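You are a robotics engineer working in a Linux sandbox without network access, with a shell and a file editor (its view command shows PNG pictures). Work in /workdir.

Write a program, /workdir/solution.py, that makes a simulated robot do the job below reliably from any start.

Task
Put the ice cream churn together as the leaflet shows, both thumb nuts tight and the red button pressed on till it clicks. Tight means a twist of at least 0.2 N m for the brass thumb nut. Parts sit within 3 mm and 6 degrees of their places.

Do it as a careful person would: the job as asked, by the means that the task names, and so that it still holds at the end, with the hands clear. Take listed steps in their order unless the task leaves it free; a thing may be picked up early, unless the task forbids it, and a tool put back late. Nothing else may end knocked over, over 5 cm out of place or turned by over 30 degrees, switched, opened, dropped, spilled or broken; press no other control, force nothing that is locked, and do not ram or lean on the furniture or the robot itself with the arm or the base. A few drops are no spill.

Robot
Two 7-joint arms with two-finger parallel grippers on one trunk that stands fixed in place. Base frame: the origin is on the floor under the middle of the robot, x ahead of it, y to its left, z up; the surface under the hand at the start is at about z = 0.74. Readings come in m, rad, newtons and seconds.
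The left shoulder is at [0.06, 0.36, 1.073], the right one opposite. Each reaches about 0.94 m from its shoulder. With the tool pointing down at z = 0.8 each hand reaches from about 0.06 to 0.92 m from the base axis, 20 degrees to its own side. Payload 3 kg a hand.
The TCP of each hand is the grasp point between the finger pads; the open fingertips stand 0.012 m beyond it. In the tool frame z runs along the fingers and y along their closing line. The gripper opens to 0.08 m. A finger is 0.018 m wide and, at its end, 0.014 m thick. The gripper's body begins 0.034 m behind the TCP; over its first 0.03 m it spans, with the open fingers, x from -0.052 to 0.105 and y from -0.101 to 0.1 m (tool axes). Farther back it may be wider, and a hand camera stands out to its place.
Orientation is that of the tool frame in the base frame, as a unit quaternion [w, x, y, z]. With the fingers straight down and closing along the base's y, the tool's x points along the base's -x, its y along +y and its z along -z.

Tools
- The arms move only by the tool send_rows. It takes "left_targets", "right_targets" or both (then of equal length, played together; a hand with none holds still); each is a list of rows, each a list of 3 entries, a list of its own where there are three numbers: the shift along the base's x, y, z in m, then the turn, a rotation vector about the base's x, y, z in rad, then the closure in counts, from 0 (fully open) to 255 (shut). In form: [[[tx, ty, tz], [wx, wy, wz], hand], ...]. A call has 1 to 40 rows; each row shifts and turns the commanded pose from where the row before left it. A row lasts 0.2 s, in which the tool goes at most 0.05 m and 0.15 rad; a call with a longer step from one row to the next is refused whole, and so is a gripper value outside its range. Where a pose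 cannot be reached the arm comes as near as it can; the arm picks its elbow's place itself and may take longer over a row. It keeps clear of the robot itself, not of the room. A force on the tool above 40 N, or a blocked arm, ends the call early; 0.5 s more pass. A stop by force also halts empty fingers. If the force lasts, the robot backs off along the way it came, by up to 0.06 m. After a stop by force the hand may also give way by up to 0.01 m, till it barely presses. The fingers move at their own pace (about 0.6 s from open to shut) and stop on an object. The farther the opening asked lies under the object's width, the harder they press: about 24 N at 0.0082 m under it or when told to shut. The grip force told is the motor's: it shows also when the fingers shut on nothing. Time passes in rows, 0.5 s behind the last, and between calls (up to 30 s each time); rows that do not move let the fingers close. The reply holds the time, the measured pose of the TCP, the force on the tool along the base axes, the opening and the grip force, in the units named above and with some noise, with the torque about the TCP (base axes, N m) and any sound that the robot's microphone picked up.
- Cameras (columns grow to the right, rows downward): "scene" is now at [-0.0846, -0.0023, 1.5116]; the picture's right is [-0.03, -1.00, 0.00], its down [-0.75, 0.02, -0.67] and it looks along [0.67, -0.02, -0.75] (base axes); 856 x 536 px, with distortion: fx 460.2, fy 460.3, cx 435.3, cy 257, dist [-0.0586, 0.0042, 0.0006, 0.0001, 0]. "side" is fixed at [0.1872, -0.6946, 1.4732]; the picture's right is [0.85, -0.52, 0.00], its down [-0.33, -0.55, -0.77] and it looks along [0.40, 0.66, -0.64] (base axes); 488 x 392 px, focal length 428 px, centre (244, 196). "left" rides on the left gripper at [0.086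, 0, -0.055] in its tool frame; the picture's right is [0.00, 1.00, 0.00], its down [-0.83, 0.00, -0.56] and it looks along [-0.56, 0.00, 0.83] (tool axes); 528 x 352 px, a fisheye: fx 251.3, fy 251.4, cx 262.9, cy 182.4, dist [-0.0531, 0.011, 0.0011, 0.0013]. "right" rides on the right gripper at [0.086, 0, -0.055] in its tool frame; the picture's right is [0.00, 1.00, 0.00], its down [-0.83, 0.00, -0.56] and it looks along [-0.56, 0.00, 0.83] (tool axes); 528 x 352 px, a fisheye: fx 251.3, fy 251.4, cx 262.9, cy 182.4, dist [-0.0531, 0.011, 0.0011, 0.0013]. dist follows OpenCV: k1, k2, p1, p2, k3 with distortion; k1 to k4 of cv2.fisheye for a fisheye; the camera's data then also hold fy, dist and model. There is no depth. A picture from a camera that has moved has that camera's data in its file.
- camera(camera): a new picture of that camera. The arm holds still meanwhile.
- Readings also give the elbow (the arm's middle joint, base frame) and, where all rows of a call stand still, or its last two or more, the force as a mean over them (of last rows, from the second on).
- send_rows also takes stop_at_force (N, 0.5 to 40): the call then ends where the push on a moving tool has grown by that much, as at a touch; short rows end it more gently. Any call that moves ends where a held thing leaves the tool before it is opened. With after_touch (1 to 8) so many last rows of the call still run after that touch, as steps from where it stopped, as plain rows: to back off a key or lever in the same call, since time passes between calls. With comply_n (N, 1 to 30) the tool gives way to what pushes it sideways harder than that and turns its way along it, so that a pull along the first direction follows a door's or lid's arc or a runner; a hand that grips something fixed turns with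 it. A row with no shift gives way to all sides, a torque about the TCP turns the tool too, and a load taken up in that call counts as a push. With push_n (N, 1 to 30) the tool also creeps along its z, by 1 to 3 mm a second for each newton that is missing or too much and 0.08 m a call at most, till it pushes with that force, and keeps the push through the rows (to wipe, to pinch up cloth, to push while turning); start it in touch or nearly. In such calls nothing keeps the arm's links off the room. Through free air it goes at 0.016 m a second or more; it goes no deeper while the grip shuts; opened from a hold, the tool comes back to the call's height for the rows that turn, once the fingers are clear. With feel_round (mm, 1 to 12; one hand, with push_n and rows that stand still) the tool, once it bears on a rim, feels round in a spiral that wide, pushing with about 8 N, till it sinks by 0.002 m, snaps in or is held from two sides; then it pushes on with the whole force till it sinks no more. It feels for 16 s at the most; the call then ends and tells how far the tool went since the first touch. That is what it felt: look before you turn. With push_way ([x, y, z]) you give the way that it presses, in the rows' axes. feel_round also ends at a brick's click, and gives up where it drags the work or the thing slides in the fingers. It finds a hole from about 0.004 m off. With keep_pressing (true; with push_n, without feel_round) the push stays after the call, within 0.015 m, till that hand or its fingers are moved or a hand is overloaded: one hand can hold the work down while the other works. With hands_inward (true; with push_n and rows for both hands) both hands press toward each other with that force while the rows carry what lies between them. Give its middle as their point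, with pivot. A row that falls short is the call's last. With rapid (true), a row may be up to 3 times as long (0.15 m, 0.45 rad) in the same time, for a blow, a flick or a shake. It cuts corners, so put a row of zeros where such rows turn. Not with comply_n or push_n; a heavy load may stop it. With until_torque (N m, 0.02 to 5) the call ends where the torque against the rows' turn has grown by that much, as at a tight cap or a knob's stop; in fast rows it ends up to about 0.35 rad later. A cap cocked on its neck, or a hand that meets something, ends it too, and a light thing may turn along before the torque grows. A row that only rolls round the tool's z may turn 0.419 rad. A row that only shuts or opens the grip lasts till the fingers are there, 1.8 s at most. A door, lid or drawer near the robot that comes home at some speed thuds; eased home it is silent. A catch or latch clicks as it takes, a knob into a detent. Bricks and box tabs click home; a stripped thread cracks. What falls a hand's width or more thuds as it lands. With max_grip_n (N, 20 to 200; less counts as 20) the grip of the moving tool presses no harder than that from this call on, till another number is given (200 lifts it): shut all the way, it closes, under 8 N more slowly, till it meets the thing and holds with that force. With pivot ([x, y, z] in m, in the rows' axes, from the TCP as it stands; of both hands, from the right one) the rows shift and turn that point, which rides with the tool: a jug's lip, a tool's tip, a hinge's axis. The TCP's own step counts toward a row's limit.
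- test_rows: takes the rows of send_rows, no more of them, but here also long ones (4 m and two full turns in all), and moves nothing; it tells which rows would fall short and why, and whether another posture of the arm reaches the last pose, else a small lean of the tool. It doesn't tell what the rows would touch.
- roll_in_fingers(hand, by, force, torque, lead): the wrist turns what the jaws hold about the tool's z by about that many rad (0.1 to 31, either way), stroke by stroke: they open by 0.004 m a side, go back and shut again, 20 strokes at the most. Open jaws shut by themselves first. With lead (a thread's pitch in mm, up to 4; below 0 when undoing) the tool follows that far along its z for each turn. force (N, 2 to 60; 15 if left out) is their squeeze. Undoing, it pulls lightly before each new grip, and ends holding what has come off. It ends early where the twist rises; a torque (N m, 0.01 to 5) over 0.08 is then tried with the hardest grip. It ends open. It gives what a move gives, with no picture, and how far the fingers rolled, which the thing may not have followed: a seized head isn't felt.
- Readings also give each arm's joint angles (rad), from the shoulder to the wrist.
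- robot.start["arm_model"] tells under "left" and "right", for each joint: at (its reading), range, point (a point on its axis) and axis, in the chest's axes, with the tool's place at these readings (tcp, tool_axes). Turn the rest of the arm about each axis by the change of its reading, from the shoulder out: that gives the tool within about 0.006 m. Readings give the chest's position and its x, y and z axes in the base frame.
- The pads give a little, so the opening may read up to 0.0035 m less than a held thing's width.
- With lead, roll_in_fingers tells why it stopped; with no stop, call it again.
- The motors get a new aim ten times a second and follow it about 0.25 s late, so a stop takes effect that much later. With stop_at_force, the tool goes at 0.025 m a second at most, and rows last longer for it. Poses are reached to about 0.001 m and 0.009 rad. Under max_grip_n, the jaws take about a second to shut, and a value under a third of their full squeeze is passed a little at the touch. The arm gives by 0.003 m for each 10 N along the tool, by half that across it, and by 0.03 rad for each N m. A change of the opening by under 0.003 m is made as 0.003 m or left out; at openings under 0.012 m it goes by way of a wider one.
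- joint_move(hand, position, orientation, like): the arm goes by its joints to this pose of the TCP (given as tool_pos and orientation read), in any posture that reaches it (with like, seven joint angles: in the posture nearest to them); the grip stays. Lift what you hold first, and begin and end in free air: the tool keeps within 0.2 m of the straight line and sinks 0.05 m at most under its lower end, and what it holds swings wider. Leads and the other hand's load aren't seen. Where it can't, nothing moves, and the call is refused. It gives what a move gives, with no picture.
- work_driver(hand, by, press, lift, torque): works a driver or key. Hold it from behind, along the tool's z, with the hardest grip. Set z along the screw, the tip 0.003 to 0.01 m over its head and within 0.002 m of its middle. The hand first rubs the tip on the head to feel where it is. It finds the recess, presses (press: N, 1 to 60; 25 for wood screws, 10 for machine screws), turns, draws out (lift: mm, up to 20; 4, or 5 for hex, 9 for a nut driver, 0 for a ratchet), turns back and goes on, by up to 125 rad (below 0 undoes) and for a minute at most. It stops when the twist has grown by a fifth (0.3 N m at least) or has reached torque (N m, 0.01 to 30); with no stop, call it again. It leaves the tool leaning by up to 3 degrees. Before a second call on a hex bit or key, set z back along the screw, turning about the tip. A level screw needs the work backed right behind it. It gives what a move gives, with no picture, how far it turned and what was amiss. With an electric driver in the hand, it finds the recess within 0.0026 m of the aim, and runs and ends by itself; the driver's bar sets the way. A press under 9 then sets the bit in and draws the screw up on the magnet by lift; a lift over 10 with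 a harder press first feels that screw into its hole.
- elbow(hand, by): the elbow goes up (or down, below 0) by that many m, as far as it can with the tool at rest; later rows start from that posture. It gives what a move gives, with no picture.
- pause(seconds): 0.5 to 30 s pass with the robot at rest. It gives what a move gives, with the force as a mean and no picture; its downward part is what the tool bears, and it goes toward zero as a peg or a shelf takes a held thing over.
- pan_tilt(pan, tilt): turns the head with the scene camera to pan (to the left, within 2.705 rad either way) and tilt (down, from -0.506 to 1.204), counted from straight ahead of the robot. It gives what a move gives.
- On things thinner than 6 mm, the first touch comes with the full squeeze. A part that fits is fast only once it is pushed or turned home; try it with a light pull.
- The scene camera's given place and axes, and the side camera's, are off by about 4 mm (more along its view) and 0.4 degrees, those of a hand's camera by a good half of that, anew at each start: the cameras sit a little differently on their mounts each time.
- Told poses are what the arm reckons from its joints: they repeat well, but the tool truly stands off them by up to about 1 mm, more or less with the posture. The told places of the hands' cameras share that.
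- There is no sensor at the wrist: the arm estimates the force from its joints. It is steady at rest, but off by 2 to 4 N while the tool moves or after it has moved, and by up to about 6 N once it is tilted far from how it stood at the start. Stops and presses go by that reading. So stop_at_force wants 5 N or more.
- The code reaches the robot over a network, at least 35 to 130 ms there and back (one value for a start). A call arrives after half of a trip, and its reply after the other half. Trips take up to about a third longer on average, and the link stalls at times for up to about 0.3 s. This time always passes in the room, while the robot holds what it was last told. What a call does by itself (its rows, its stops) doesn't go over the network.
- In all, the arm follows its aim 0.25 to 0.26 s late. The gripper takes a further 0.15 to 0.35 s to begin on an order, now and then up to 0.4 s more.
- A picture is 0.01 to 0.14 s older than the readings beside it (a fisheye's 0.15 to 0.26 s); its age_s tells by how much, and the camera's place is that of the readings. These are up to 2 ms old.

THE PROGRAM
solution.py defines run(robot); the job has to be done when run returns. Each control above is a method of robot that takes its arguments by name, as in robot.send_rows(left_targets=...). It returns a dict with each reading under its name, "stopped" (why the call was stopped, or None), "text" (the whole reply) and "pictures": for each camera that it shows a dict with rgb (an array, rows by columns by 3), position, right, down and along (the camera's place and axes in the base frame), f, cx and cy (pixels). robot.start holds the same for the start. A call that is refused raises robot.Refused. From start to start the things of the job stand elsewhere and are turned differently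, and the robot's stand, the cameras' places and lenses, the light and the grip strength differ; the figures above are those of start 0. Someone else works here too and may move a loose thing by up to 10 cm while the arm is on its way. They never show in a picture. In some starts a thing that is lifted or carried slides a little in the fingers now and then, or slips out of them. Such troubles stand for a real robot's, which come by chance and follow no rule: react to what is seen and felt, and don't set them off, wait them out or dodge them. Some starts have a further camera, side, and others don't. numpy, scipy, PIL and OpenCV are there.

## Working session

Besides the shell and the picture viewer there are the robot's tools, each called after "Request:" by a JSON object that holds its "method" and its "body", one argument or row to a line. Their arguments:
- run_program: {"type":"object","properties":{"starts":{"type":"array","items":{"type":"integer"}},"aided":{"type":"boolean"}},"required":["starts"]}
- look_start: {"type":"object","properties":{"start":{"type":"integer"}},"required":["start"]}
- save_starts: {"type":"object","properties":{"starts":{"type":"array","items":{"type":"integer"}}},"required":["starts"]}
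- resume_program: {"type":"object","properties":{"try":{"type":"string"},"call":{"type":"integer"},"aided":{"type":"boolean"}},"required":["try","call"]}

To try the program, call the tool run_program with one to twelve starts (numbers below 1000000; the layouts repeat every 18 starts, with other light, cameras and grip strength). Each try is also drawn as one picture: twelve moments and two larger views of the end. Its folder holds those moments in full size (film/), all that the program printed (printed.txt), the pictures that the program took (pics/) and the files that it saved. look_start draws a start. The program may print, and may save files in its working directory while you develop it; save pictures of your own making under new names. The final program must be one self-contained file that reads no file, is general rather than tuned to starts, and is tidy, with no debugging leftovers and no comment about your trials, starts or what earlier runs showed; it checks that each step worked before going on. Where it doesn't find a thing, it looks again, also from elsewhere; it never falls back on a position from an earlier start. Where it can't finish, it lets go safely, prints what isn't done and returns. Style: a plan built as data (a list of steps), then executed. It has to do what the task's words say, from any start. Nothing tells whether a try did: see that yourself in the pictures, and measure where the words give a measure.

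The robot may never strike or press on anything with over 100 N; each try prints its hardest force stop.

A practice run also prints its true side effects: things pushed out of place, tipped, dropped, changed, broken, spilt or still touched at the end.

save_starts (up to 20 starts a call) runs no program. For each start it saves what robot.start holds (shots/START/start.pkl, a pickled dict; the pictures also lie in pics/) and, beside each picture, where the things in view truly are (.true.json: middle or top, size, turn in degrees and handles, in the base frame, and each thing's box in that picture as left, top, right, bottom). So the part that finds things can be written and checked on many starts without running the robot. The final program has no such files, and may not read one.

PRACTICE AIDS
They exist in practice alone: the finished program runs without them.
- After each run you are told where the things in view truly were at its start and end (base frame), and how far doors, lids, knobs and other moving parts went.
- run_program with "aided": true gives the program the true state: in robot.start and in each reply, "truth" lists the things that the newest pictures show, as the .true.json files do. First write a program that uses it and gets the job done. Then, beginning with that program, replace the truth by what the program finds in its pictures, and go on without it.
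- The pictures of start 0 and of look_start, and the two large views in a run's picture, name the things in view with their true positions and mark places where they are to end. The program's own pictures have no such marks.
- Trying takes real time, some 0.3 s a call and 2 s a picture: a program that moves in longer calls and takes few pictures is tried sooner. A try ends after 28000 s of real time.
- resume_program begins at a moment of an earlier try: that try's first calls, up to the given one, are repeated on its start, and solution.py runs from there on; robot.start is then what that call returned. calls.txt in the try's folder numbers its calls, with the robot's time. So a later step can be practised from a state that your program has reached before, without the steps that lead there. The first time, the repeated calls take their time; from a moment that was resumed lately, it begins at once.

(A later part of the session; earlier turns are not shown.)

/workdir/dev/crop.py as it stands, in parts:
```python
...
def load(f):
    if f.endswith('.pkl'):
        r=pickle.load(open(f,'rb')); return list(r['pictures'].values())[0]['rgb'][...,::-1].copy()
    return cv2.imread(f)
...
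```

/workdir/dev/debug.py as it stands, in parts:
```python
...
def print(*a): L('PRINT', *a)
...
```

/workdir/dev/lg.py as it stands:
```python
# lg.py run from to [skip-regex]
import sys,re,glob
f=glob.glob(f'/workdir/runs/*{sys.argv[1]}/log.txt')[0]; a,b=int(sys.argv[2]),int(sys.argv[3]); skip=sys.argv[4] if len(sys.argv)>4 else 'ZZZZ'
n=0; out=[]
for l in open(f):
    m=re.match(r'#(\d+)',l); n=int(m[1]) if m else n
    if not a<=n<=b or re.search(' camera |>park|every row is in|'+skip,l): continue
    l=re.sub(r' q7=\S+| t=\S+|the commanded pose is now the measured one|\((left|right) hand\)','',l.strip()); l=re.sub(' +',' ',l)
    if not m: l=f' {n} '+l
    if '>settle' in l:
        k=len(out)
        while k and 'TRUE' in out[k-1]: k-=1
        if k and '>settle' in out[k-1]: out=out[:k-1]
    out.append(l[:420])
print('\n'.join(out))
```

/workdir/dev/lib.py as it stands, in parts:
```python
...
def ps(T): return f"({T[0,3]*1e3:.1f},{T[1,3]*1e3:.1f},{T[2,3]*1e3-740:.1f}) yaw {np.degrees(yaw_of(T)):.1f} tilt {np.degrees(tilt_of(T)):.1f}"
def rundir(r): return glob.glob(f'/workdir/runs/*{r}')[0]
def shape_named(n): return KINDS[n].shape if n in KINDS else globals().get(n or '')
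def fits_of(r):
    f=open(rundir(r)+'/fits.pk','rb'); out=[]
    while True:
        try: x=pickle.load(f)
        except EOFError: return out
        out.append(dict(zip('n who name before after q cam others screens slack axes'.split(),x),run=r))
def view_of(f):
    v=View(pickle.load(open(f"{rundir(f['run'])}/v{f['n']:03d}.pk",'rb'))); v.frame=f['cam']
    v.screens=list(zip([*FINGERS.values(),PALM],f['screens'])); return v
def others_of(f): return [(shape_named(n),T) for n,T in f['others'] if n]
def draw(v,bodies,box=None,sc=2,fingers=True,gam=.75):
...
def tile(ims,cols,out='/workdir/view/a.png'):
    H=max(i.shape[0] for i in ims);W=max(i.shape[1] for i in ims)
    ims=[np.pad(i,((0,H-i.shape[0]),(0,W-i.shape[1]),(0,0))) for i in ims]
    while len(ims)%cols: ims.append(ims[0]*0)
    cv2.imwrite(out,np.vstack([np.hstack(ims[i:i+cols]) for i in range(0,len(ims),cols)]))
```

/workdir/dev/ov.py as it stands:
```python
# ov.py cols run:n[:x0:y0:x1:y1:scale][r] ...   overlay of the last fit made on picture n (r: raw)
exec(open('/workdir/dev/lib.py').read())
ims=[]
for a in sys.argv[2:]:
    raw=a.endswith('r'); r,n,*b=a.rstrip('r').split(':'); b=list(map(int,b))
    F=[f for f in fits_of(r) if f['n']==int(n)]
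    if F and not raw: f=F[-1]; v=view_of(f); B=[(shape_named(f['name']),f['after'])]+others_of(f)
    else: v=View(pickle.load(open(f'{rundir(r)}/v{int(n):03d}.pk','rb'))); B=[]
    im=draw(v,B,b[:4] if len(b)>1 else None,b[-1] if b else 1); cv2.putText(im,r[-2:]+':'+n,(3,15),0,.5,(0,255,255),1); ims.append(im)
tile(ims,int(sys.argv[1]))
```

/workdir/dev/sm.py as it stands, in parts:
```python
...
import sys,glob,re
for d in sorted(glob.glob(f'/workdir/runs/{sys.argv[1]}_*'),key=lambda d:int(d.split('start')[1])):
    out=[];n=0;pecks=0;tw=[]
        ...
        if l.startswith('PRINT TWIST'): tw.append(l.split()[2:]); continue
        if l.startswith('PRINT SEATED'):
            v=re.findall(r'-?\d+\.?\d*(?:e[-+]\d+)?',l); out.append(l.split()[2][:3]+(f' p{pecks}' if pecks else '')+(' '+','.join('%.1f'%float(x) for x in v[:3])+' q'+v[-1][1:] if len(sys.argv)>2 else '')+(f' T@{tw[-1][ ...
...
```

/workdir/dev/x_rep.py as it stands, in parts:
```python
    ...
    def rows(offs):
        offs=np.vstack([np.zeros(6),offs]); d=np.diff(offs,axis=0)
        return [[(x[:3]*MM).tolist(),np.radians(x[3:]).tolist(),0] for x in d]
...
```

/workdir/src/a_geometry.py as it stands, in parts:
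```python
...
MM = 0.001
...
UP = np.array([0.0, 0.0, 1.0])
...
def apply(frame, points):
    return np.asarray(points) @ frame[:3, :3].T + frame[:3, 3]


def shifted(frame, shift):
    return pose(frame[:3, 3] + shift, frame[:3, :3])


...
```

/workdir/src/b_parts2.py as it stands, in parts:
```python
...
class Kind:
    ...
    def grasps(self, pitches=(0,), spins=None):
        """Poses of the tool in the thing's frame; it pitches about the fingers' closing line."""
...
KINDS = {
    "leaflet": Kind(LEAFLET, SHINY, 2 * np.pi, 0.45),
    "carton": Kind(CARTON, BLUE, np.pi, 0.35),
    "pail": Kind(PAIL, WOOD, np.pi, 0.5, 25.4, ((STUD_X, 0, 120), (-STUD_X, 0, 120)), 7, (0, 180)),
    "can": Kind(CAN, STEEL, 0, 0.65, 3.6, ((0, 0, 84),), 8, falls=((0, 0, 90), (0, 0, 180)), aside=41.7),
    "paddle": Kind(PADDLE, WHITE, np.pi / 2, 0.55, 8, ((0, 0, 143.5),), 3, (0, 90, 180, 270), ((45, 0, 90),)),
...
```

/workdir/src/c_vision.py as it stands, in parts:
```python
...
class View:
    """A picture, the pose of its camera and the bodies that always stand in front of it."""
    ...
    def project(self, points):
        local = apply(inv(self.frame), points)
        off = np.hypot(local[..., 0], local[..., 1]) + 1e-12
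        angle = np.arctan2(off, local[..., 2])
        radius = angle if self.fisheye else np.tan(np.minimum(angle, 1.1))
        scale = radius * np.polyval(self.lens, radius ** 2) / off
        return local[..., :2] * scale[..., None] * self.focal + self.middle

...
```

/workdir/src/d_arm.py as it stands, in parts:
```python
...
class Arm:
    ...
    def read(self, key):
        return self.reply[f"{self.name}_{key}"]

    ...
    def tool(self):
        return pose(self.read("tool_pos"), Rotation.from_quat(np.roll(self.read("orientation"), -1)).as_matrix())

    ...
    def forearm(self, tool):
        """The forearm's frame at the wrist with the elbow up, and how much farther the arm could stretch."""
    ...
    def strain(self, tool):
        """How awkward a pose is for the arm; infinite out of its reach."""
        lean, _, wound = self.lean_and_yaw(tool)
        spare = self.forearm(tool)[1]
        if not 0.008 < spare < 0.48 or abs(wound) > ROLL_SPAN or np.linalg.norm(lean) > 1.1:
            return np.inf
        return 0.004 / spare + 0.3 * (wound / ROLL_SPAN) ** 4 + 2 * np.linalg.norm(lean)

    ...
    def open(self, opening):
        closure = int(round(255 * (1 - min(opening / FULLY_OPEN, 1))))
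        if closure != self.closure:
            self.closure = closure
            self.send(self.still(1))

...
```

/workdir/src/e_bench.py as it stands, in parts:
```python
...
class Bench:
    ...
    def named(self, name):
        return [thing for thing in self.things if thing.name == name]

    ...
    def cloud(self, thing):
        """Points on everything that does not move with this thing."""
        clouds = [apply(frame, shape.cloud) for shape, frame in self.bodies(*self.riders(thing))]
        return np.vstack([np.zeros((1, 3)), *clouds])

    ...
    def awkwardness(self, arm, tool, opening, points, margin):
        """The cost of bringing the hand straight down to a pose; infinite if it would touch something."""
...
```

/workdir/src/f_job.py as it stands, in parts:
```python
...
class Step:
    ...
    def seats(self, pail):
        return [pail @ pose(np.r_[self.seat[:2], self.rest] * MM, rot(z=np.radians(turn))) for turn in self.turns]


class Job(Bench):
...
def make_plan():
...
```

View /workdir/view/a.png

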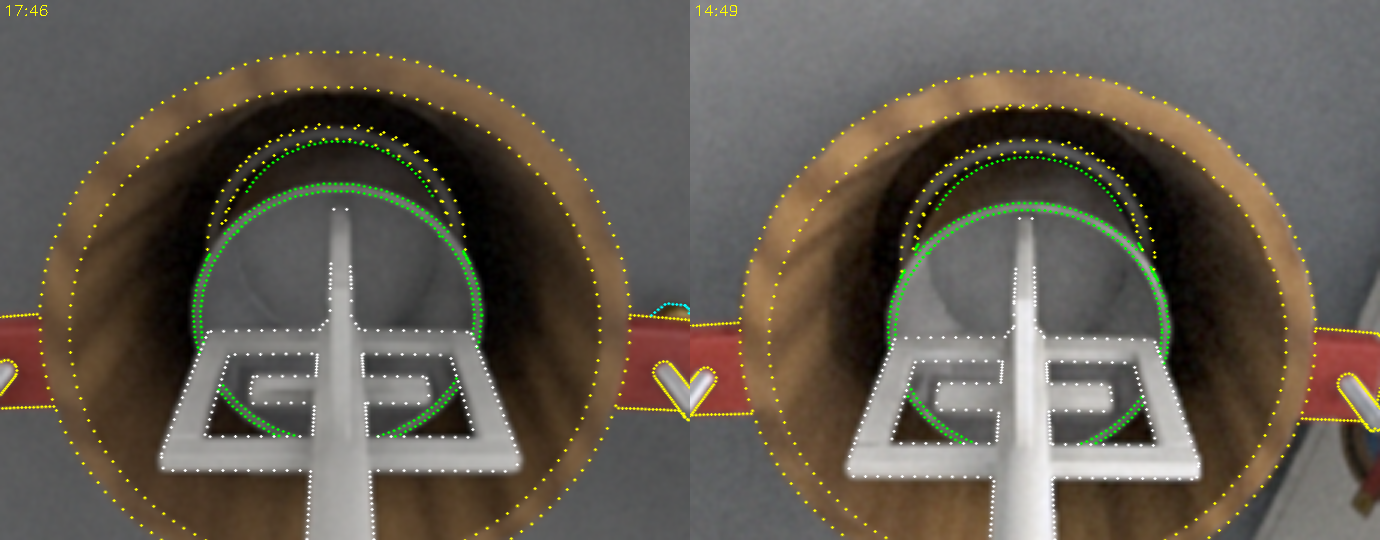

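```bash
cd /workdir; cat > dev/st.py <<'E'
exec(open('/workdir/dev/lib.py').read())
class FR:
    class Refused(Exception): pass
    def __init__(s): s.start=pickle.load(open('/workdir/shots/0/start.pkl','rb'))
def state(run,n):
    f=open(rundir(run)+'/states.pk','rb')
    while True:
        x=pickle.load(f)
        if x[0]>=n: break
    j=Job(FR()); vars(j).update(x[1])
    for t,d in zip(j.things,x[2]): vars(t).update(d)
    for a,(d,k) in zip(j.arms,x[3]): vars(a).update(d); a.thing=None if k is None else j.things[k]
    return j
def show(j):
    for t in j.things: print('  ',t.name,None if t.frame is None else ps(t.frame))
E
cat > /tmp/a.py <<'E'
exec(open('/workdir/dev/st.py').read())
plan=make_plan()
for run,n,k in (('015_start3',11,0),('015_start13',31,1),('015_start7',478,6),('015_start1',683,6),('015_start1',749,7),('015_start16',412,5)):
    j=state(run,n); step=plan[k]; th=[t for t in j.named(step.part) if t.seat is None][0]
    print(run,step.part); 
    for t in (j.pail,th,j.things[1],j.things[2]): print('  ',t.name,None if t.frame is None else ps(t.frame))
    if th.frame is None: continue
    pts=j.cloud(th)
    for arm in j.arms:
        G=th.kind.grasps((0,-15,15,-30,30))
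        a=[j.awkwardness(arm,th.frame@g,th.kind.gape,pts,5*MM) for g in G]; s=[arm.strain(th.frame@g) for g in G]
        T=[goal@g for g in th.kind.grasps(spins=step.spins) for goal in step.seats(j.pail.frame)[:4]]
        b=[j.awkwardness(arm,t,(th.kind.width+step.gap)*MM,pts,.3*MM) for t in T]
        print('   ',arm.name,'take',np.isfinite(a).sum(),np.isfinite(s).sum(),len(a),'place',np.isfinite(b).sum(),sum(np.isfinite(arm.strain(t)) for t in T),len(b),'spare',round(arm.forearm(T[0])[1],3),round(arm.forearm(shifted(T[0],.1*UP))[1],3))
E
python3 /tmp/a.py; grep -h detect runs/015_start3/log.txt | cut -c1-150
```

```text
015_start3 can
   pail (690.8,99.0,-0.3) yaw 90.1 tilt 0.0
   can (543.8,519.7,-0.0) yaw 8.0 tilt 0.0
   leaflet (786.6,62.9,0.0) yaw 176.4 tilt 0.0
   carton (1063.8,560.3,-0.0) yaw 61.9 tilt 0.0
    left take 185 205 240 place 0 164 192 spare 0.163 0.158
    right take 0 0 240 place 0 108 192 spare 0.06 0.056
015_start13 paddle
   pail (783.0,-40.6,-0.7) yaw 12.0 tilt 0.2
   paddle (619.6,135.6,-0.1) yaw 26.2 tilt 0.1
   leaflet (806.5,-165.2,-0.1) yaw 166.8 tilt 0.0
   carton (1126.0,397.3,-0.0) yaw 99.3 tilt 0.0
    left take 15 15 20 place 0 0 16 spare -0.019 -0.03
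    right take 16 16 20 place 0 16 16 spare 0.017 0.005
015_start7 crank
   pail (612.6,44.7,0.3) yaw -11.3 tilt 0.2
   crank (902.5,211.3,-0.0) yaw 17.9 tilt 0.0
   leaflet (1033.5,80.2,0.1) yaw 81.1 tilt 0.0
   carton (1018.4,554.5,-0.1) yaw 62.4 tilt 0.0
    left take 0 2 8 place 2 2 2 spare 0.17 0.154
    right take 0 0 8 place 1 1 2 spare 0.122 0.107
015_start1 crank
   pail (539.7,102.8,-0.8) yaw 99.0 tilt 0.1
   crank (691.8,81.9,-0.0) yaw -70.8 tilt 0.0
   leaflet None
   carton (1042.2,569.3,-0.1) yaw 65.8 tilt 0.0
    left take 0 3 8 place 2 2 2 spare 0.261 0.242
    right take 0 6 8 place 2 2 2 spare 0.14 0.125
015_start1 button
   pail (515.3,131.2,0.1) yaw 98.4 tilt 0.1
   button (860.0,-162.9,-2.1) yaw 2.0 tilt 0.0
   leaflet None
   carton (1042.2,569.3,-0.1) yaw 65.8 tilt 0.0
    left take 0 0 120 place 80 80 96 spare 0.294 0.268
    right take 0 26 120 place 80 80 96 spare 0.134 0.115
015_start16 nut
   pail (727.8,144.5,-0.7) yaw 88.8 tilt 0.2
   nut (875.4,89.6,-0.0) yaw -8.4 tilt 0.0
   leaflet (887.6,17.1,-0.0) yaw 176.9 tilt 0.0
   carton (1141.9,616.8,-0.0) yaw 65.3 tilt 0.0
    left take 0 7 120 place 16 80 96 spare 0.072 0.06
    right take 0 0 120 place 8 84 96 spare 0.025 0.014
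    detect pail 1.2s 0.86 (691.1,101.1,-0.0) yaw 90.4 tilt 0.0; 0.69 (688.8,100.9,-0.0) yaw 92.1 tilt 0.0; 0.27 (825.9,110.9,0.0) yaw 53.3 tilt 0.0
    detect leaflet 0.1s 0.54 (786.6,62.9,0.0) yaw 176.4 tilt 0.0
    detect carton 0.4s 0.64 (1063.8,560.3,-0.0) yaw 61.9 tilt 0.0; 0.50 (1064.3,565.1,-0.1) yaw 86.3 tilt 0.0; 0.43 (1148.3,600.4,0.0) yaw 75.2 tilt 0
    detect lid 0.2s 0.98 (521.6,175.4,-0.1) yaw 1.8 tilt 0.0; 0.91 (521.5,175.3,-0.1) yaw 2.1 tilt 0.0; 0.13 (980.8,305.5,0.0) yaw 0.7 tilt 0.0
    detect bridge 0.8s 0.95 (736.2,-107.8,-0.0) yaw 23.4 tilt 0.0; 0.95 (736.2,-107.9,-0.0) yaw 23.4 tilt 0.0; 0.29 (858.9,-56.7,0.0) yaw 21.9 tilt 0.
    detect can 0.4s 0.89 (543.8,519.7,-0.0) yaw 8.0 tilt 0.0; 0.87 (543.1,519.8,-0.0) yaw -8.0 tilt 0.0; 0.52 (339.6,620.5,-0.0) yaw 6.8 tilt 0.0
    detect paddle 0.7s 0.42 (1015.5,515.2,0.0) yaw 38.5 tilt 0.0; 0.39 (655.9,171.2,-0.0) yaw -1.4 tilt 0.0; 0.34 (321.5,490.3,-0.0) yaw 22.3 tilt 0.0
    detect crank 3.4s 0.88 (610.2,273.4,-0.0) yaw 86.4 tilt 0.0; 0.88 (610.2,273.5,-0.0) yaw 86.4 tilt 0.0; 0.63 (595.9,272.4,-0.0) yaw 77.4 tilt 0.0
    detect nut 0.2s 1.00 (498.7,-216.8,0.0) yaw 11.3 tilt 0.0; 1.00 (498.7,-216.7,0.0) yaw 17.8 tilt 0.0; 0.09 (525.1,-113.8,-0.0) yaw 22.3 tilt 0.0
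    detect nut 0.2s 1.00 (498.7,-216.8,0.0) yaw 9.2 tilt 0.0; 1.00 (498.7,-216.8,-0.0) yaw 18.5 tilt 0.0; 0.09 (525.1,-113.8,-0.0) yaw 22.3 tilt 0.0
    detect button 0.2s 0.96 (535.4,-123.0,-0.0) yaw -0.7 tilt 0.0; 0.95 (647.9,-146.3,0.0) yaw -1.3 tilt 0.0
    detect paddle 0.9s 0.33 (459.7,184.4,0.0) yaw 29.6 tilt 0.0; 0.27 (1003.9,370.8,-0.0) yaw -14.4 tilt 0.0; 0.26 (503.0,211.7,-0.0) yaw 46.3 tilt 0.
    detect nut 0.2s 0.07 (456.8,-176.4,-0.0) yaw -0.1 tilt 0.0; 0.04 (456.4,-180.3,-0.0) yaw 22.6 tilt 0.0
    detect paddle 0.9s 0.63 (689.7,465.6,-0.0) yaw 52.1 tilt 0.0; 0.43 (686.8,510.1,0.0) yaw 6.9 tilt 0.0; 0.31 (1010.2,489.0,-0.0) yaw 53.0 tilt 0.0
    detect nut 0.1s 1.00 (817.3,124.2,-0.0) yaw 2.1 tilt 0.0; 0.96 (817.2,124.2,-0.0) yaw 4.8 tilt 0.0; 0.94 (817.2,124.2,-0.0) yaw 12.1 tilt 0.0
```

```bash
cd /workdir; python3 dev/lg.py 015_start5 47 57 | cut -c1-200; echo; python3 dev/lg.py 015_start12 99 105 | cut -c1-200; echo; python3 dev/lg.py 015_start2 258 262 | cut -c1-200; echo;  python3 dev/lg.py 015_start1 371 373 | cut -c1-200; python3 dev/lg.py 015_start7 304 306 | cut -c1-200; echo; grep -E '^#47[6-9] ' runs/015_start4/log.txt | cut -c1-400
```

```text
#47 relay>set_down>lower {left: 5,stop_at_force: 7.0} (672.6,74.5,146.8) F[-1.1,0.9,5.3] Tz0.03 o=7.7 g=29.2
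 47 TRUE paddle (674,74) z 0..163 yaw 65.0 tilt 0
#48 set_down>let_go>open {left: 1} (672.5,74.6,146.9) F[-1.3,0.7,1.9] Tz0.01 o=33.5 g=0.2
 48 TRUE paddle (675,74) z 0..163 yaw 65.0 tilt 0
#49 relay>set_down>rise {left: 3} (672.0,74.7,174.3) F[0.6,1.3,-1.3] Tz0.0 o=33.5 g=0.0
#52 fetch>take>travel {right: 25} (675.0,75.6,185.9) F[-0.3,-0.4,0.4] Tz0.07 o=80.0 g=0.1
 53 fit refine paddle q=0.40 (672.7,74.2,-0.4) yaw 65.5 tilt 0.0 d=[-2.31 -0.75 -0.38] r=[ 0.02 -0.02 0.52]
 53 detect paddle 0.0s
 53 detect paddle 0.2s 0.09 (695.7,181.3,-0.0) yaw 45.9 tilt 0.0; 0.09 (729.5,150.6,-0.0) yaw 50.0 tilt 0.0; 0.09 (755.2,146.7,-0.1) yaw 70.5 tilt 0.0
 53 PRINT paddle: the paddle is not where it was
#55 pan_tilt fetch>find>survey {pan: 0.05,tilt: 0.8}
 56 detect paddle 0.9s 0.34 (1010.7,352.2,-0.0) yaw 52.1 tilt 0.0; 0.32 (283.9,302.2,-0.0) yaw 56.0 tilt 0.0; 0.26 (290.7,354.7,0.0) yaw 40.5 tilt 0.0
#57 fetch>find>travel {left: 22} (732.9,57.7,305.2) F[1.6,0.5,0.1] Tz-0.01 o=33.5 g=0.0

#99 fetch>take>settle {left: 4} (637.8,461.1,25.1) F[-1.5,0.2,0.6] Tz0.19 o=53.9 g=0.0
#100 fetch>take>open {left: 1} (637.8,461.0,25.1) F[-1.5,0.1,0.7] Tz0.19 o=26.4 g=38.2
 100 TRUE lid (639,460) z 0..28 yaw 12.0 tilt 0
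#101 do>fetch>take {left: 1} (637.8,461.0,25.1) F[-1.4,0.2,0.7] Tz0.2 o=26.4 g=38.1
 102 fit take lid q=0.96 (637.2,459.1,0.2) yaw 0.4 tilt 0.1 d=[-0.81 -1.43 0.13] r=[ 0.11 -0.02 -0.58]
#103 do>line_up>travel {left: 40} (733.6,-2.0,213.1) F[-1.2,-1.6,1.1] Tz0.13 o=26.4 g=37.9
 103 TRUE lid (735,-3) z 188..216 yaw 8.0 tilt 0
#104 do>line_up>travel {left: 1} (733.6,-1.8,213.2) F[-1.2,-1.6,1.2] Tz0.14 o=26.4 g=37.9
 104 TRUE lid (735,-2) z 188..216 yaw 8.0 tilt 0
 105 fit check_hold lid q=0.94 (732.7,-3.3,189.0) yaw -2.9 tilt 0.3 d=[ 0.26 -0.03 -0.66] r=[-0.3 0.01 -0.26]
 105 fit refine pail q=0.90 (737.5,-2.8,0.5) yaw 102.0 tilt 0.3 d=[ 0.16 -0.19 0.17] r=[0.01 0.03 0.05]
 105 fit measure pail q=0.91 (737.5,-2.8,0.5) yaw 102.0 tilt 0.3 d=[-0. -0.01 0.04] r=[0. 0. 0.01]
 105 fit measure can q=0.68 (737.3,-2.4,12.7) yaw 12.6 tilt 0.3 d=[-0.05 0.09 0.05] r=[0.01 0. 0.62]
 105 PRINT lid: the lid has slid too far in the fingers
 105 Traceback (most recent call last):
 105 File "solution.py", line 1374, in run
 105 try: _run(_R)
 105 ~~~~^^^^
 105 File "solution.py", line 1288, in run
 105 job.recover(last)
 105 ~~~~~~~~~~~^^^^^^
 105 File "solution.py", line 1259, in recover
 105 raise SystemExit
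 105 SystemExit
 105 
 105 END cpu 14.547577809

#258 do>screw_down>open {left: 1} (576.8,165.9,150.6) F[0.9,-0.2,0.5] Tz0.04 o=36.2 g=0.1
 258 PRINT TWIST -1.2 0.23
#259 do>screw_down>open {left: 1} (576.8,165.9,150.6) F[1.0,-0.1,0.5] Tz0.04 o=26.2 g=32.7
#260 do>screw_down>roll {left: 5} (577.0,166.0,150.6) F[0.0,0.9,1.7] Tz0.18 o=25.8 g=33.3
 260 TRUE paddle (553,74) z 16..179 yaw -108.0 tilt 0
 260 TRUE lid (553,74) z 93..121 yaw -154.0 tilt 0
 260 TRUE bridge (553,75) z 126..152 yaw -108.0 tilt 0
 260 TRUE nut (580,165) z 134..150 yaw 148.0 tilt 0
#261 do>screw_down>open {left: 1} (577.0,165.9,150.6) F[1.4,-0.7,1.2] Tz0.07 o=35.8 g=0.0
 261 PRINT TWIST -1.4 0.11
 262 fit refine pail q=0.23 (563.2,70.2,0.1) yaw 78.8 tilt 0.2 d=[-2.92 -1.48 0.14] r=[ 0.01 0. -4.71]
 262 detect pail 0.8s 0.41 (553.4,74.2,0.1) yaw 72.5 tilt 0.1; 0.38 (553.4,74.2,0.1) yaw 146.0 tilt 0.0; 0.36 (553.8,75.1,0.5) yaw 164.5 tilt 0.1
 262 detect pail 2.3s 0.41 (553.4,74.2,0.1) yaw 72.5 tilt 0.1; 0.38 (553.4,74.2,0.1) yaw 146.0 tilt 0.0; 0.22 (539.7,12.4,0.0) yaw 179.3 tilt 0.0
 262 PRINT nut: the pail is not where it was
 262 Traceback (most recent call last):
 262 File "solution.py", line 1374, in run
 262 try: _run(_R)
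 262 ~~~~^^^^
 262 File "solution.py", line 1289, in run
 262 job.do(step)
 262 ~~~~~~^^^^^^
 262 File "solution.py", line 1251, in do
 262 step.fasten(self, step, arm)
 262 ^^^
 262 UnboundLocalError: cannot access local variable 'arm' where it is not associated with a value
 262 
 262 END cpu 31.274893908

#372 fetch>take>travel {right: 16} (587.2,-170.8,57.5) F[-0.2,-0.4,0.8] Tz-0.2 o=80.0 g=0.0
 373 fit refine nut q=0.08 (581.4,-169.1,-0.0) yaw 51.4 tilt 0.0 d=[-2.55 -1.21 -0.01] r=[-0. 0. 31.79]
 373 detect nut 0.1s 0.90 (572.5,-164.3,-0.3) yaw -9.8 tilt 0.0; 0.90 (572.5,-164.3,-0.3) yaw -9.7 tilt 0.0; 0.89 (572.5,-164.3,-0.3) yaw 34.8 tilt 0.0
 373 PRINT nut: the nut is not where it was
#305 fetch>take>travel {left: 20} (577.1,215.9,55.5) F[0.1,0.7,-1.1] Tz0.11 o=79.6 g=0.1
 306 fit refine nut q=0.11 (581.3,213.2,0.0) yaw -6.0 tilt 0.0 d=[ 5.1 -3.15 0.01] r=[-0. -0. -5.23]
 306 detect nut 0.2s 0.95 (596.2,193.0,-0.2) yaw 8.9 tilt 0.0; 0.92 (596.2,193.1,-0.1) yaw 8.4 tilt 0.0; 0.92 (596.2,193.1,-0.1) yaw 8.5 tilt 0.0
 306 PRINT nut: the nut is not where it was

#476  relay>set_down>rise {right: 3} t=821.3 (700.8,-49.8,43.5) F[1.9,-0.4,-1.5] Tz0.05 o=50.8 g=0.1 q7=0.6,0.9,-0.2,1.5,0.2,0.8,0.6 
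#477  first_reachable>make_way_for>park {right: 27} t=827.3 (359.9,-690.7,430.6) F[-0.4,0.3,0.0] Tz0.01 o=50.8 g=0.0 q7=0.1,-0.5,-0.8,2.2,-0.4,1.4,-0.2 
#478 test_rows fetch>first_reachable>can_follow {left: 6} every row is in reach
#479  fetch>take>travel {left: 29} t=833.9 (699.1,-51.6,62.3) F[1.3,0.1,2.2] Tz-0.1 o=80.0 g=0.1 q7=0.6,1.0,0.0,1.2,-0.0,1.0,0.3 
```

```bash
cd /workdir; grep -E '^#4(7[0-9]|8[0-3]) ' runs/015_start4/log.txt | grep left | cut -c1-300; python3 dev/lg.py 015_start4 533 565 'insert \{' | cut -c1-150;  python3 dev/ov.py 2 015_start5:53 015_start2:262 015_start0:51r 015_start4:533r
```

```text
#478 test_rows fetch>first_reachable>can_follow {left: 6} every row is in reach
#479  fetch>take>travel {left: 29} t=833.9 (699.1,-51.6,62.3) F[1.3,0.1,2.2] Tz-0.1 o=80.0 g=0.1 q7=0.6,1.0,0.0,1.2,-0.0,1.0,0.3 
#480 test_rows fetch>first_reachable>can_follow {left: 5} every row is in reach
#481  fetch>take>travel {left: 4} t=835.5 (700.3,-50.3,54.9) F[1.0,-1.1,0.7] Tz0.0 o=80.0 g=0.0 q7=0.5,1.0,0.0,1.2,-0.0,0.9,0.3 
#482 camera fetch>take>look {camera: left} 
#483  fetch>take>open {left: 1} t=838.2 (700.3,-50.3,54.3) F[1.7,0.5,1.7] Tz-0.08 o=51.2 g=0.0 q7=0.6,1.0,0.0,1.2,-0.0,0.9,0.3 
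#533 fetch>take>open {left: 1} (700.7,-49.2,14.5) F[0.1,0.9,2.9] Tz0.01 o=18.6 g=25.4
 533 TRUE button (700,-49) z 0..16 yaw 4.0 tilt 0
#534 do>fetch>take {left: 1} (700.7,-49.2,14.5) F[0.0,0.9,2.9] Tz0.02 o=18.6 g=25.1
 535 fit take button q=0.62 (699.2,-49.6,-0.1) yaw -1.3 tilt 0.0 d=[-1.67 -0.52 0.4 ] r=[-0.01 0. 0.66]
#536 do>line_up>travel {left: 29} (754.9,210.7,205.6) F[1.6,-0.2,1.0] Tz0.07 o=18.6 g=24.9
 536 TRUE button (755,211) z 191..207 yaw 3.0 tilt 0
 537 fit check_hold button q=0.64 (753.0,211.7,192.1) yaw -2.0 tilt 1.1 d=[ 1.17 0.28 -1.07] r=[-0.49 1. -0.9 ]
 537 fit refine pail q=0.90 (753.8,208.8,-0.1) yaw 72.1 tilt 0.1 d=[-0.07 -0.27 -0.07] r=[ 0.01 -0.01 0.08]
 537 fit measure pail q=0.89 (753.8,208.8,-0.2) yaw 72.1 tilt 0.1 d=[-0. -0. -0.02] r=[ 0. -0. -0.]
 537 fit measure crank q=0.62 (755.4,207.2,151.9) yaw -16.3 tilt 0.1 d=[ 1.49 -1.5 0.01] r=[0. 0. 1.64]
#538 do>line_up {left: 2} (756.7,207.4,198.2) F[1.4,1.5,2.5] Tz0.14 o=18.6 g=24.7
 538 TRUE button (756,207) z 184..200 yaw 3.0 tilt 1
 539 fit check_hold button q=0.69 (755.0,208.1,184.8) yaw -1.3 tilt 1.5 d=[ 0.24 -0.01 -0.18] r=[-0.41 -1.56 -1.55]
 539 fit refine pail q=0.87 (753.8,209.1,0.0) yaw 72.1 tilt 0.1 d=[0.02 0.36 0.19] r=[-0.01 -0. 0.01]
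 539 fit measure pail q=0.87 (753.8,209.1,0.1) yaw 72.1 tilt 0.1 d=[-0.01 -0.01 0.02] r=[ 0. -0. -0.]
 539 fit measure crank q=0.66 (755.5,207.5,152.1) yaw -16.2 tilt 0.1 d=[ 0.12 -0.11 0. ] r=[0. 0. 0.06]
#542 do>line_up>settle {left: 4} (757.7,206.7,194.6) F[0.8,0.3,0.9] Tz0.1 o=18.6 g=25.0
 542 TRUE button (757,207) z 180..196 yaw 3.0 tilt 1
#543 do>insert>lower {left: 7,stop_at_force: 7.0} (757.7,206.4,193.1) F[1.0,0.1,1.5] Tz0.22 o=18.6 g=24.7 stopped in row 7 : touch
 543 TRUE button (757,206) z 178..195 yaw 3.0 tilt 1
#544 do>insert>lower {left: 6,stop_at_force: 7.0} (757.8,206.2,193.1) F[1.6,-0.2,1.0] Tz0.19 o=18.6 g=25.1 stopped in row 5 : touch
 545 TRUE paddle (755,210) z 16..179 yaw 162.0 tilt 0
 545 TRUE button (757,207) z 178..195 yaw 3.0 tilt 1
#546 do>insert>lower {left: 5,stop_at_force: 7.0} (758.8,207.2,192.8) F[1.1,0.1,1.1] Tz0.14 o=18.6 g=25.1 stopped in row 5 : touch
 546 TRUE button (758,207) z 178..195 yaw 3.0 tilt 2
 547 TRUE button (757,208) z 178..195 yaw 3.0 tilt 2
#548 do>insert>lower {left: 5,stop_at_force: 7.0} (757.8,207.8,192.9) F[1.4,0.8,1.5] Tz0.17 o=18.6 g=25.2 stopped in row 5 : touch
 549 TRUE button (756,208) z 178..195 yaw 3.0 tilt 2
#550 do>insert>lower {left: 6,stop_at_force: 7.0} (757.3,207.5,193.0) F[0.8,0.8,1.2] Tz0.07 o=18.6 g=25.3 stopped in row 5 : touch
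 550 TRUE button (757,207) z 178..195 yaw 3.0 tilt 2
 551 TRUE button (756,206) z 178..195 yaw 3.0 tilt 2
#552 do>insert>lower {left: 6,stop_at_force: 7.0} (757.5,206.1,192.9) F[0.4,0.0,1.9] Tz0.14 o=18.6 g=24.8 stopped in row 5 : touch
 552 TRUE button (757,206) z 178..195 yaw 3.0 tilt 2
 553 TRUE button (757,205) z 178..195 yaw 3.0 tilt 2
#554 do>insert>lower {left: 6,stop_at_force: 7.0} (758.1,205.4,192.9) F[1.0,0.9,0.6] Tz0.2 o=18.6 g=25.1 stopped in row 5 : touch
 554 TRUE button (758,205) z 178..195 yaw 3.0 tilt 2
#556 do>insert>lower {left: 6,stop_at_force: 7.0} (758.8,206.0,193.1) F[1.0,-0.3,0.8] Tz0.17 o=18.6 g=25.2 stopped in row 5 : touch
 556 TRUE paddle (756,209) z 16..179 yaw 162.0 tilt 0
 556 TRUE button (758,206) z 178..195 yaw 3.0 tilt 2
 557 TRUE button (759,207) z 178..195 yaw 3.0 tilt 2
#558 do>insert>lower {left: 6,stop_at_force: 7.0} (759.8,206.9,193.1) F[1.8,-1.0,1.1] Tz0.04 o=18.6 g=24.7 stopped in row 5 : touch
 559 TRUE button (758,208) z 178..195 yaw 3.0 tilt 2
#560 do>insert>lower {left: 6,stop_at_force: 7.0} (759.1,207.8,193.1) F[1.4,-1.3,1.3] Tz0.09 o=18.6 g=24.9 stopped in row 5 : touch
 560 TRUE button (759,208) z 178..195 yaw 3.0 tilt 2
 561 TRUE button (757,209) z 178..195 yaw 3.0 tilt 2
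#562 do>insert>lower {left: 6,stop_at_force: 7.0} (757.9,208.8,193.0) F[2.4,-1.0,1.4] Tz-0.12 o=18.6 g=24.7 stopped in row 5 : touch
 563 TRUE button (756,208) z 178..195 yaw 3.0 tilt 2
#564 do>insert>lower {left: 5,stop_at_force: 7.0} (757.0,208.6,186.4) F[1.6,-0.7,3.9] Tz0.05 o=18.6 g=25.7
 564 TRUE button (756,208) z 172..189 yaw 3.0 tilt 2
#565 do>let_go>open {left: 1} (756.7,208.6,185.3) F[1.3,-0.6,1.9] Tz0.0 o=31.6 g=0.1
 565 TRUE button (756,209) z 172..188 yaw 3.0 tilt 0
 565 Traceback (most recent call last):
 565 File "solution.py", line 1374, in run
 565 try: _run(_R)
 565 ~~~~^^^^
 565 File "solution.py", line 1289, in run
 565 job.do(step)
 565 ~~~~~~^^^^^^
 565 File "solution.py", line 1251, in do
 565 step.fasten(self, step, arm)
 565 ~~~~~~~~~~~^^^^^^^^^^^^^^^^^
 565 File "solution.py", line 1239, in click_on
 565 raise SystemExit
 565 SystemExit
 565 
 565 END cpu 42.504489325Traceback (most recent call last):
  File "/workdir/dev/ov.py", line 8, in <module>
    else: v=View(pickle.load(open(f'{rundir(r)}/v{int(n):03d}.pk','rb'))); B=[]
                             ~~~~^^^^^^^^^^^^^^^^^^^^^^^^^^^^^^^^^^^^^^
FileNotFoundError: [Errno 2] No such file or directory: '/workdir/runs/015_start4/v533.pk'
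```

View /workdir/view/a.png

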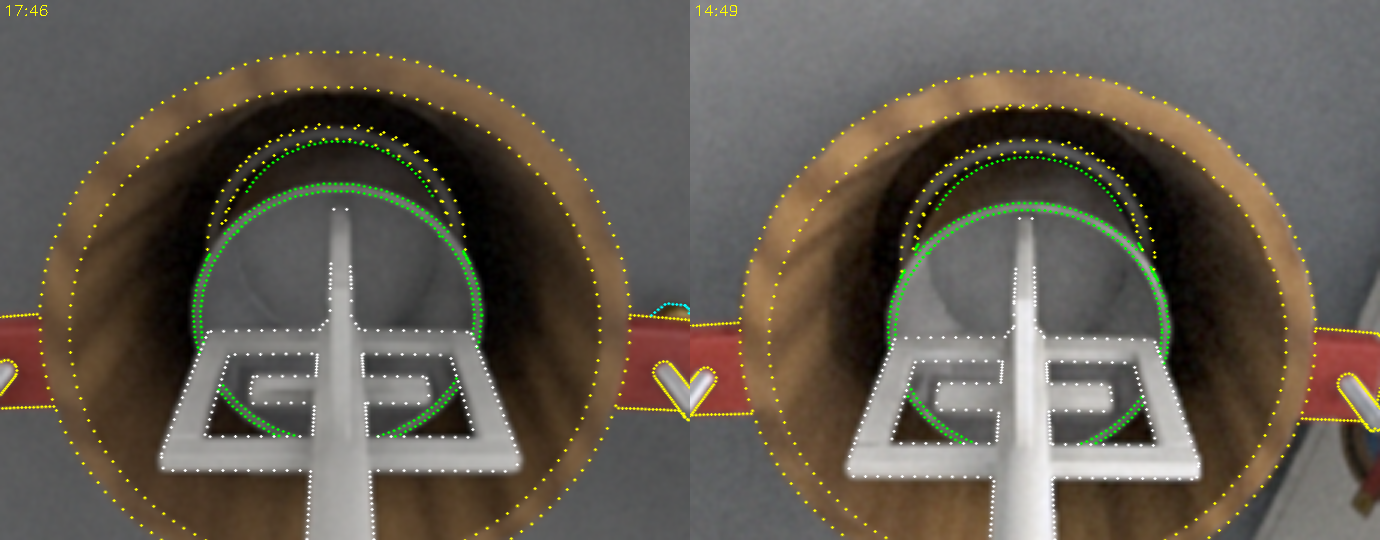

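```bash
cd /workdir; cat > dev/ov.py <<'E'
# ov.py cols run:n[:x0:y0:x1:y1:scale][r] ...   overlay of the last fit made on picture n (r: raw)
exec(open('/workdir/dev/lib.py').read())
cv2.imwrite('/workdir/view/a.png',np.zeros((8,8,3),np.uint8))
ims=[]
for a in sys.argv[2:]:
    raw=a.endswith('r'); r,n,*b=a.rstrip('r').split(':'); b=list(map(int,b))
    r=r.replace('/','_start')
    n=min((int(f[-7:-3].strip('v')) for f in glob.glob(rundir(r)+'/v*.pk')),key=lambda k:abs(k-int(n)-.1))
    F=[f for f in fits_of(r) if f['n']==n]
    if F and not raw: f=F[-1]; v=view_of(f); B=[(shape_named(f['name']),f['after'])]+others_of(f)
    else: v=View(pickle.load(open(f'{rundir(r)}/v{n:03d}.pk','rb'))); B=[]
    im=draw(v,B,b[:4] if len(b)>1 else None,b[-1] if b else 1); cv2.putText(im,r.split('start')[1]+':%d'%n,(3,15),0,.5,(0,255,255),1); ims.append(im)
tile(ims,int(sys.argv[1]))
E
python3 dev/ov.py 3 015/5:53 015/2:262 015/0:51r 015/4:539:190:130:340:260:3 015/4:539:190:130:340:260:3r 015/12:105
```

```text
(no output)
```

View /workdir/view/a.png

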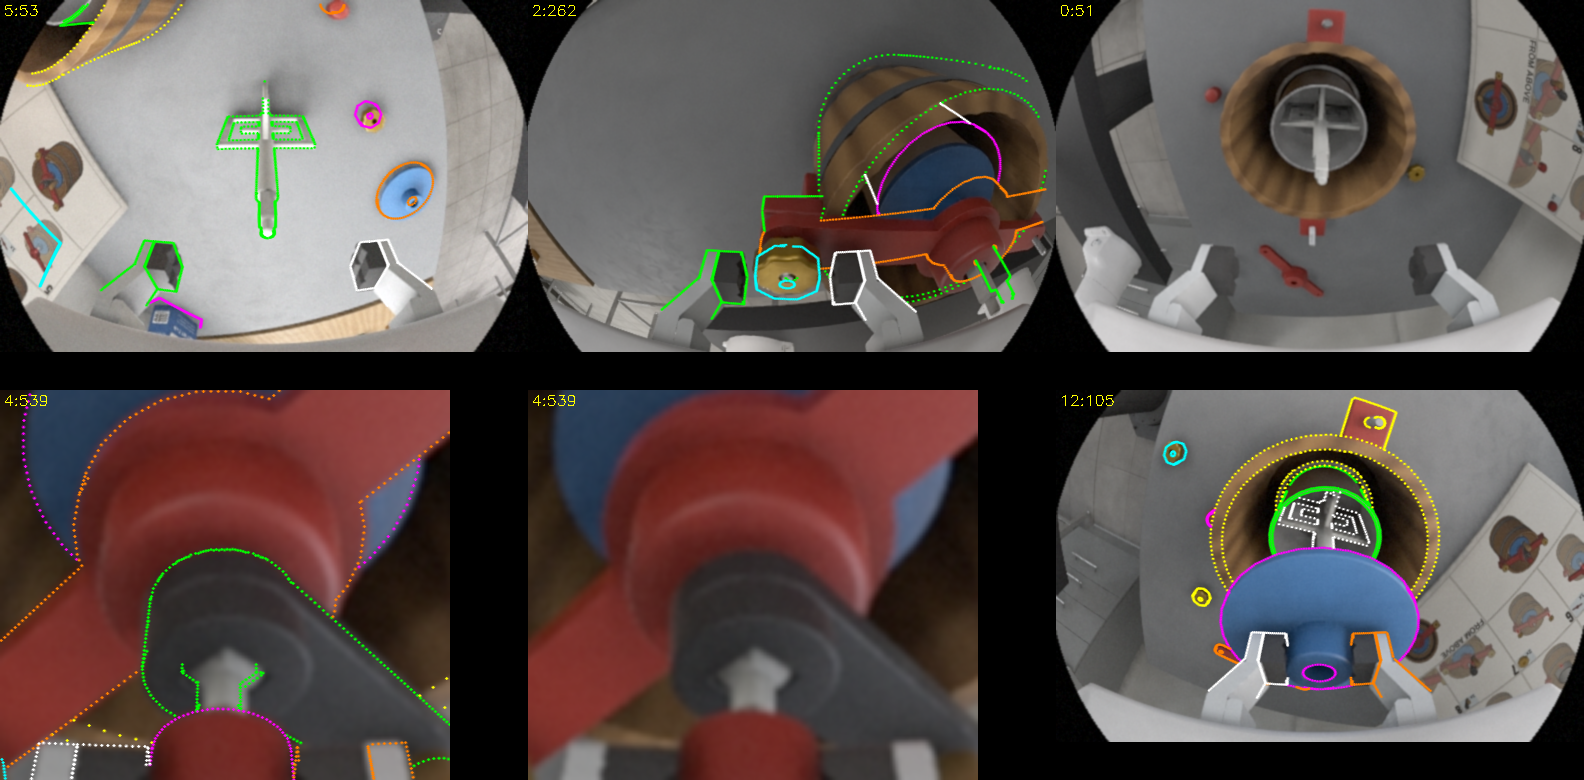

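```bash
cd /workdir; cat > dev/tw.py <<'E'
# tw.py NNN : nut turn relative to the pail (truth) against twist readings
import sys,glob,re
for d in sorted(glob.glob(f'/workdir/runs/{sys.argv[1]}_*'),key=lambda d:int(d.split('start')[1])):
    pail=None;nut=None;rows=[];tool=None;g=0
    for l in list(open(d+'/log.txt'))+['PRINT SEATED']:
        m=re.search(r' t=\S+ \(([-\d.]+),([-\d.]+),([-\d.]+)\).* g=([\d.]+)',l)
        if m: tool=[float(m[1]),float(m[2])]; g=float(m[4]) if float(m[4])>10 else g
        m=re.search(r'TRUE (bridge|nut) \((-?\d+),(-?\d+)\) z (\d+)\S+ yaw (\S+)',l)
        if m and m[1]=='bridge': pail=float(m[5])
        if m and m[1]=='nut' and tool and abs(int(m[2])-tool[0])+abs(int(m[3])-tool[1])<25: nut=float(m[5])
        if l.startswith('PRINT TWIST') and nut is not None: rows.append((float(l.split()[2]),float(l.split()[3]),nut-pail,pail))
        if l.startswith('PRINT SEATED') and rows:
            w=lambda a:(a+180)%360-180
            k=[i for i,r in enumerate(rows) if abs(w(r[2]-rows[-1][2]))<45][0]
            print(d.split('start')[1],'g%d'%g,'left',rows[k][0],' '.join('%d:%s:%d'%(w(r[2]-rows[-1][2]),('%.2f'%r[1]).replace('0.','.'),w(r[3]-rows[k][3])) for r in rows[k:k+16]),'end pail',w(rows[-1][3]-rows[k][3])); rows=[]
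E
python3 dev/tw.py 015
```

```text
1 g19 left -0.0 34:.03:0 22:.08:0 22:.07:0 13:.18:0 7:.21:-1 6:.10:-1 6:.03:-1 5:.19:-1 6:.15:-2 5:.09:-2 5:.14:-2 4:.17:-2 4:.06:-2 5:.16:-3 4:.09:-4 3:-.04:-3 end pail -6.0
1 g19 left -0.0 37:.03:0 26:.14:0 19:.09:0 19:.05:0 11:.15:0 8:.16:-1 8:.10:-1 8:.22:-1 8:.17:-1 7:.12:-1 7:-.01:-1 6:.16:-1 7:.11:-2 7:-.05:-2 7:.16:-2 7:.08:-2 end pail -5.0
2 g33 left -0.0 37:-.01:0 26:.04:0 20:.06:0 10:.15:0 2:.09:-1 0:.17:-8 -1:.23:-10 0:.11:-11 end pail -11.0
4 g25 left 0.2 42:-.04:0 31:.00:0 19:.08:0 9:.13:0 1:.25:-1 0:.16:-2 0:.03:-2 0:.30:-3 end pail -3.0
4 g24 left -0.0 34:.00:0 22:.05:0 11:.18:0 9:.19:0 9:.02:0 1:.25:0 1:.10:0 1:-.04:0 2:.01:-1 1:.07:-1 0:.15:-1 0:.05:-1 0:.22:-3 0:.00:-3 0:.40:-3 end pail -3.0
7 g22 left 0.2 40:.00:0 29:.14:0 18:.06:0 15:.09:-1 5:.24:-1 2:.46:-3 0:.17:-2 0:.07:-2 1:.17:-5 0:.15:-4 0:.26:-4 end pail -4.0
7 g22 left 0.2 42:.00:0 31:.03:0 20:.08:0 9:.21:0 3:.17:-1 3:.18:-1 3:.01:-1 2:.20:-2 2:.15:-2 2:.13:-3 2:.02:-3 1:.20:-4 1:.15:-4 1:.28:-4 0:.37:-6 end pail -6.0
16 g21 left 0.2 43:-.02:0 32:.05:0 23:.10:0 22:.07:0 13:.17:0 7:.20:0 7:.07:0 7:.13:0 6:.12:-1 7:.15:-1 8:.03:-2 6:.18:-2 5:.12:-2 5:.05:-2 5:.22:-3 5:.16:-3 end pail -4.0
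```

```bash
cd /workdir; cat > /tmp/a.py <<'E'
exec(open('/workdir/dev/lib.py').read())
import collections
S=collections.defaultdict(list)
for d in glob.glob('/workdir/runs/015_*'):
    r=d.split('/')[-1]
    for f in fits_of(r): S[f['name'],f['who']].append(f)
for k in sorted(S):
    F=[f for f in S[k] if f['q']>.3]
    print(k,len(F),'q',np.percentile([f['q'] for f in F],[10,50,90]),'dz',np.percentile([(f['after'][2,3]-f['before'][2,3])*1e3 for f in F],[10,50,90]))
ims=[]
for name,who,idx in (('button','refine',(1,3,5)),('button','take',(0,1)),('nut','refine',(1,3)),('nut','take',(0,)),('crank','refine',(1,3)),('crank','take',(0,)),('paddle','take',(0,))):
    for i in idx:
        f=S[name,who][i]; v=view_of(f); c=v.project(apply(f['after'],[0,0,.15 if name=='paddle' else .008])).astype(int); h=32 if name!='crank' else 48
        box=(c[0]-h,c[1]-h,c[0]+h,c[1]+h); sc=128/h
        sc=int(sc) if name!='crank' else 3
        ims.append(np.vstack([draw(v,[],box,sc,False)[:256,:256],draw(v,[(KINDS[name].shape,f['after'])],box,sc,False)[:256,:256]]))
tile(ims,6)
E
python3 /tmp/a.py
```

```text
('bridge', 'check_hold') 12 q [0.73 0.83 0.85] dz [-0.25  0.12  0.4 ]
('bridge', 'measure') 11 q [0.83 0.9  0.94] dz [0.1  0.26 0.67]
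('bridge', 'refine') 11 q [0.9  0.94 0.98] dz [-0.84 -0.07  0.57]
('bridge', 'take') 7 q [0.85 0.88 0.89] dz [-0.3   0.14  0.27]
('button', 'check_hold') 5 q [0.58 0.64 0.72] dz [-0.32  0.13  1.1 ]
('button', 'refine') 7 q [0.97 0.98 1.  ] dz [-0.59 -0.24  0.  ]
('button', 'take') 3 q [0.63 0.65 0.65] dz [0.16 0.23 0.37]
('can', 'check_hold') 22 q [0.67 0.74 0.76] dz [-0.45 -0.12  0.24]
('can', 'measure') 44 q [0.64 0.74 0.83] dz [-0.07  0.03  0.07]
('can', 'refine') 17 q [0.85 0.92 0.96] dz [-0.93 -0.02  0.36]
('can', 'take') 11 q [0.79 0.83 0.85] dz [-0.29  0.08  0.64]
('crank', 'check_hold') 7 q [0.53 0.79 0.85] dz [-0.39 -0.2   0.92]
('crank', 'measure') 7 q [0.48 0.62 0.68] dz [-0.03  0.01  1.37]
('crank', 'refine') 7 q [0.82 0.85 0.88] dz [-0.4   0.06  0.49]
('crank', 'take') 4 q [0.75 0.76 0.8 ] dz [-0.22 -0.01  0.03]
('lid', 'check_hold') 12 q [0.91 0.93 0.99] dz [-0.54  0.01  0.31]
('lid', 'measure') 5 q [0.83 0.87 0.9 ] dz [0.01 0.16 0.47]
('lid', 'refine') 20 q [0.84 0.91 0.95] dz [-0.67  0.05  0.44]
('lid', 'take') 8 q [0.86 0.95 0.97] dz [-0.1  0.2  0.8]
('nut', 'check_hold') 17 q [0.66 0.7  0.81] dz [-0.51 -0.06  0.47]
('nut', 'measure') 7 q [0.61 0.84 0.91] dz [-0.84 -0.48  0.52]
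('nut', 'refine') 13 q [0.82 0.93 0.96] dz [-0.37 -0.19 -0.02]
('nut', 'take') 9 q [0.66 0.72 0.8 ] dz [-0.17  0.01  0.24]
('paddle', 'check_hold') 24 q [0.6  0.85 0.95] dz [-0.82  0.16  0.7 ]
('paddle', 'measure') 6 q [0.59 0.63 0.68] dz [1.87 2.28 2.64]
('paddle', 'refine') 22 q [0.42 0.9  0.97] dz [-0.38 -0.01  0.23]
('paddle', 'take') 11 q [0.77 0.91 0.97] dz [-0.08  0.23  0.75]
('pail', 'measure') 210 q [0.66 0.8  0.91] dz [-0.08 -0.    0.08]
('pail', 'refine') 342 q [0.66 0.79 0.92] dz [-0.67  0.01  0.61]
('pail', 'take') 42 q [0.6  0.64 0.67] dz [-0.7  -0.43 -0.2 ]
```

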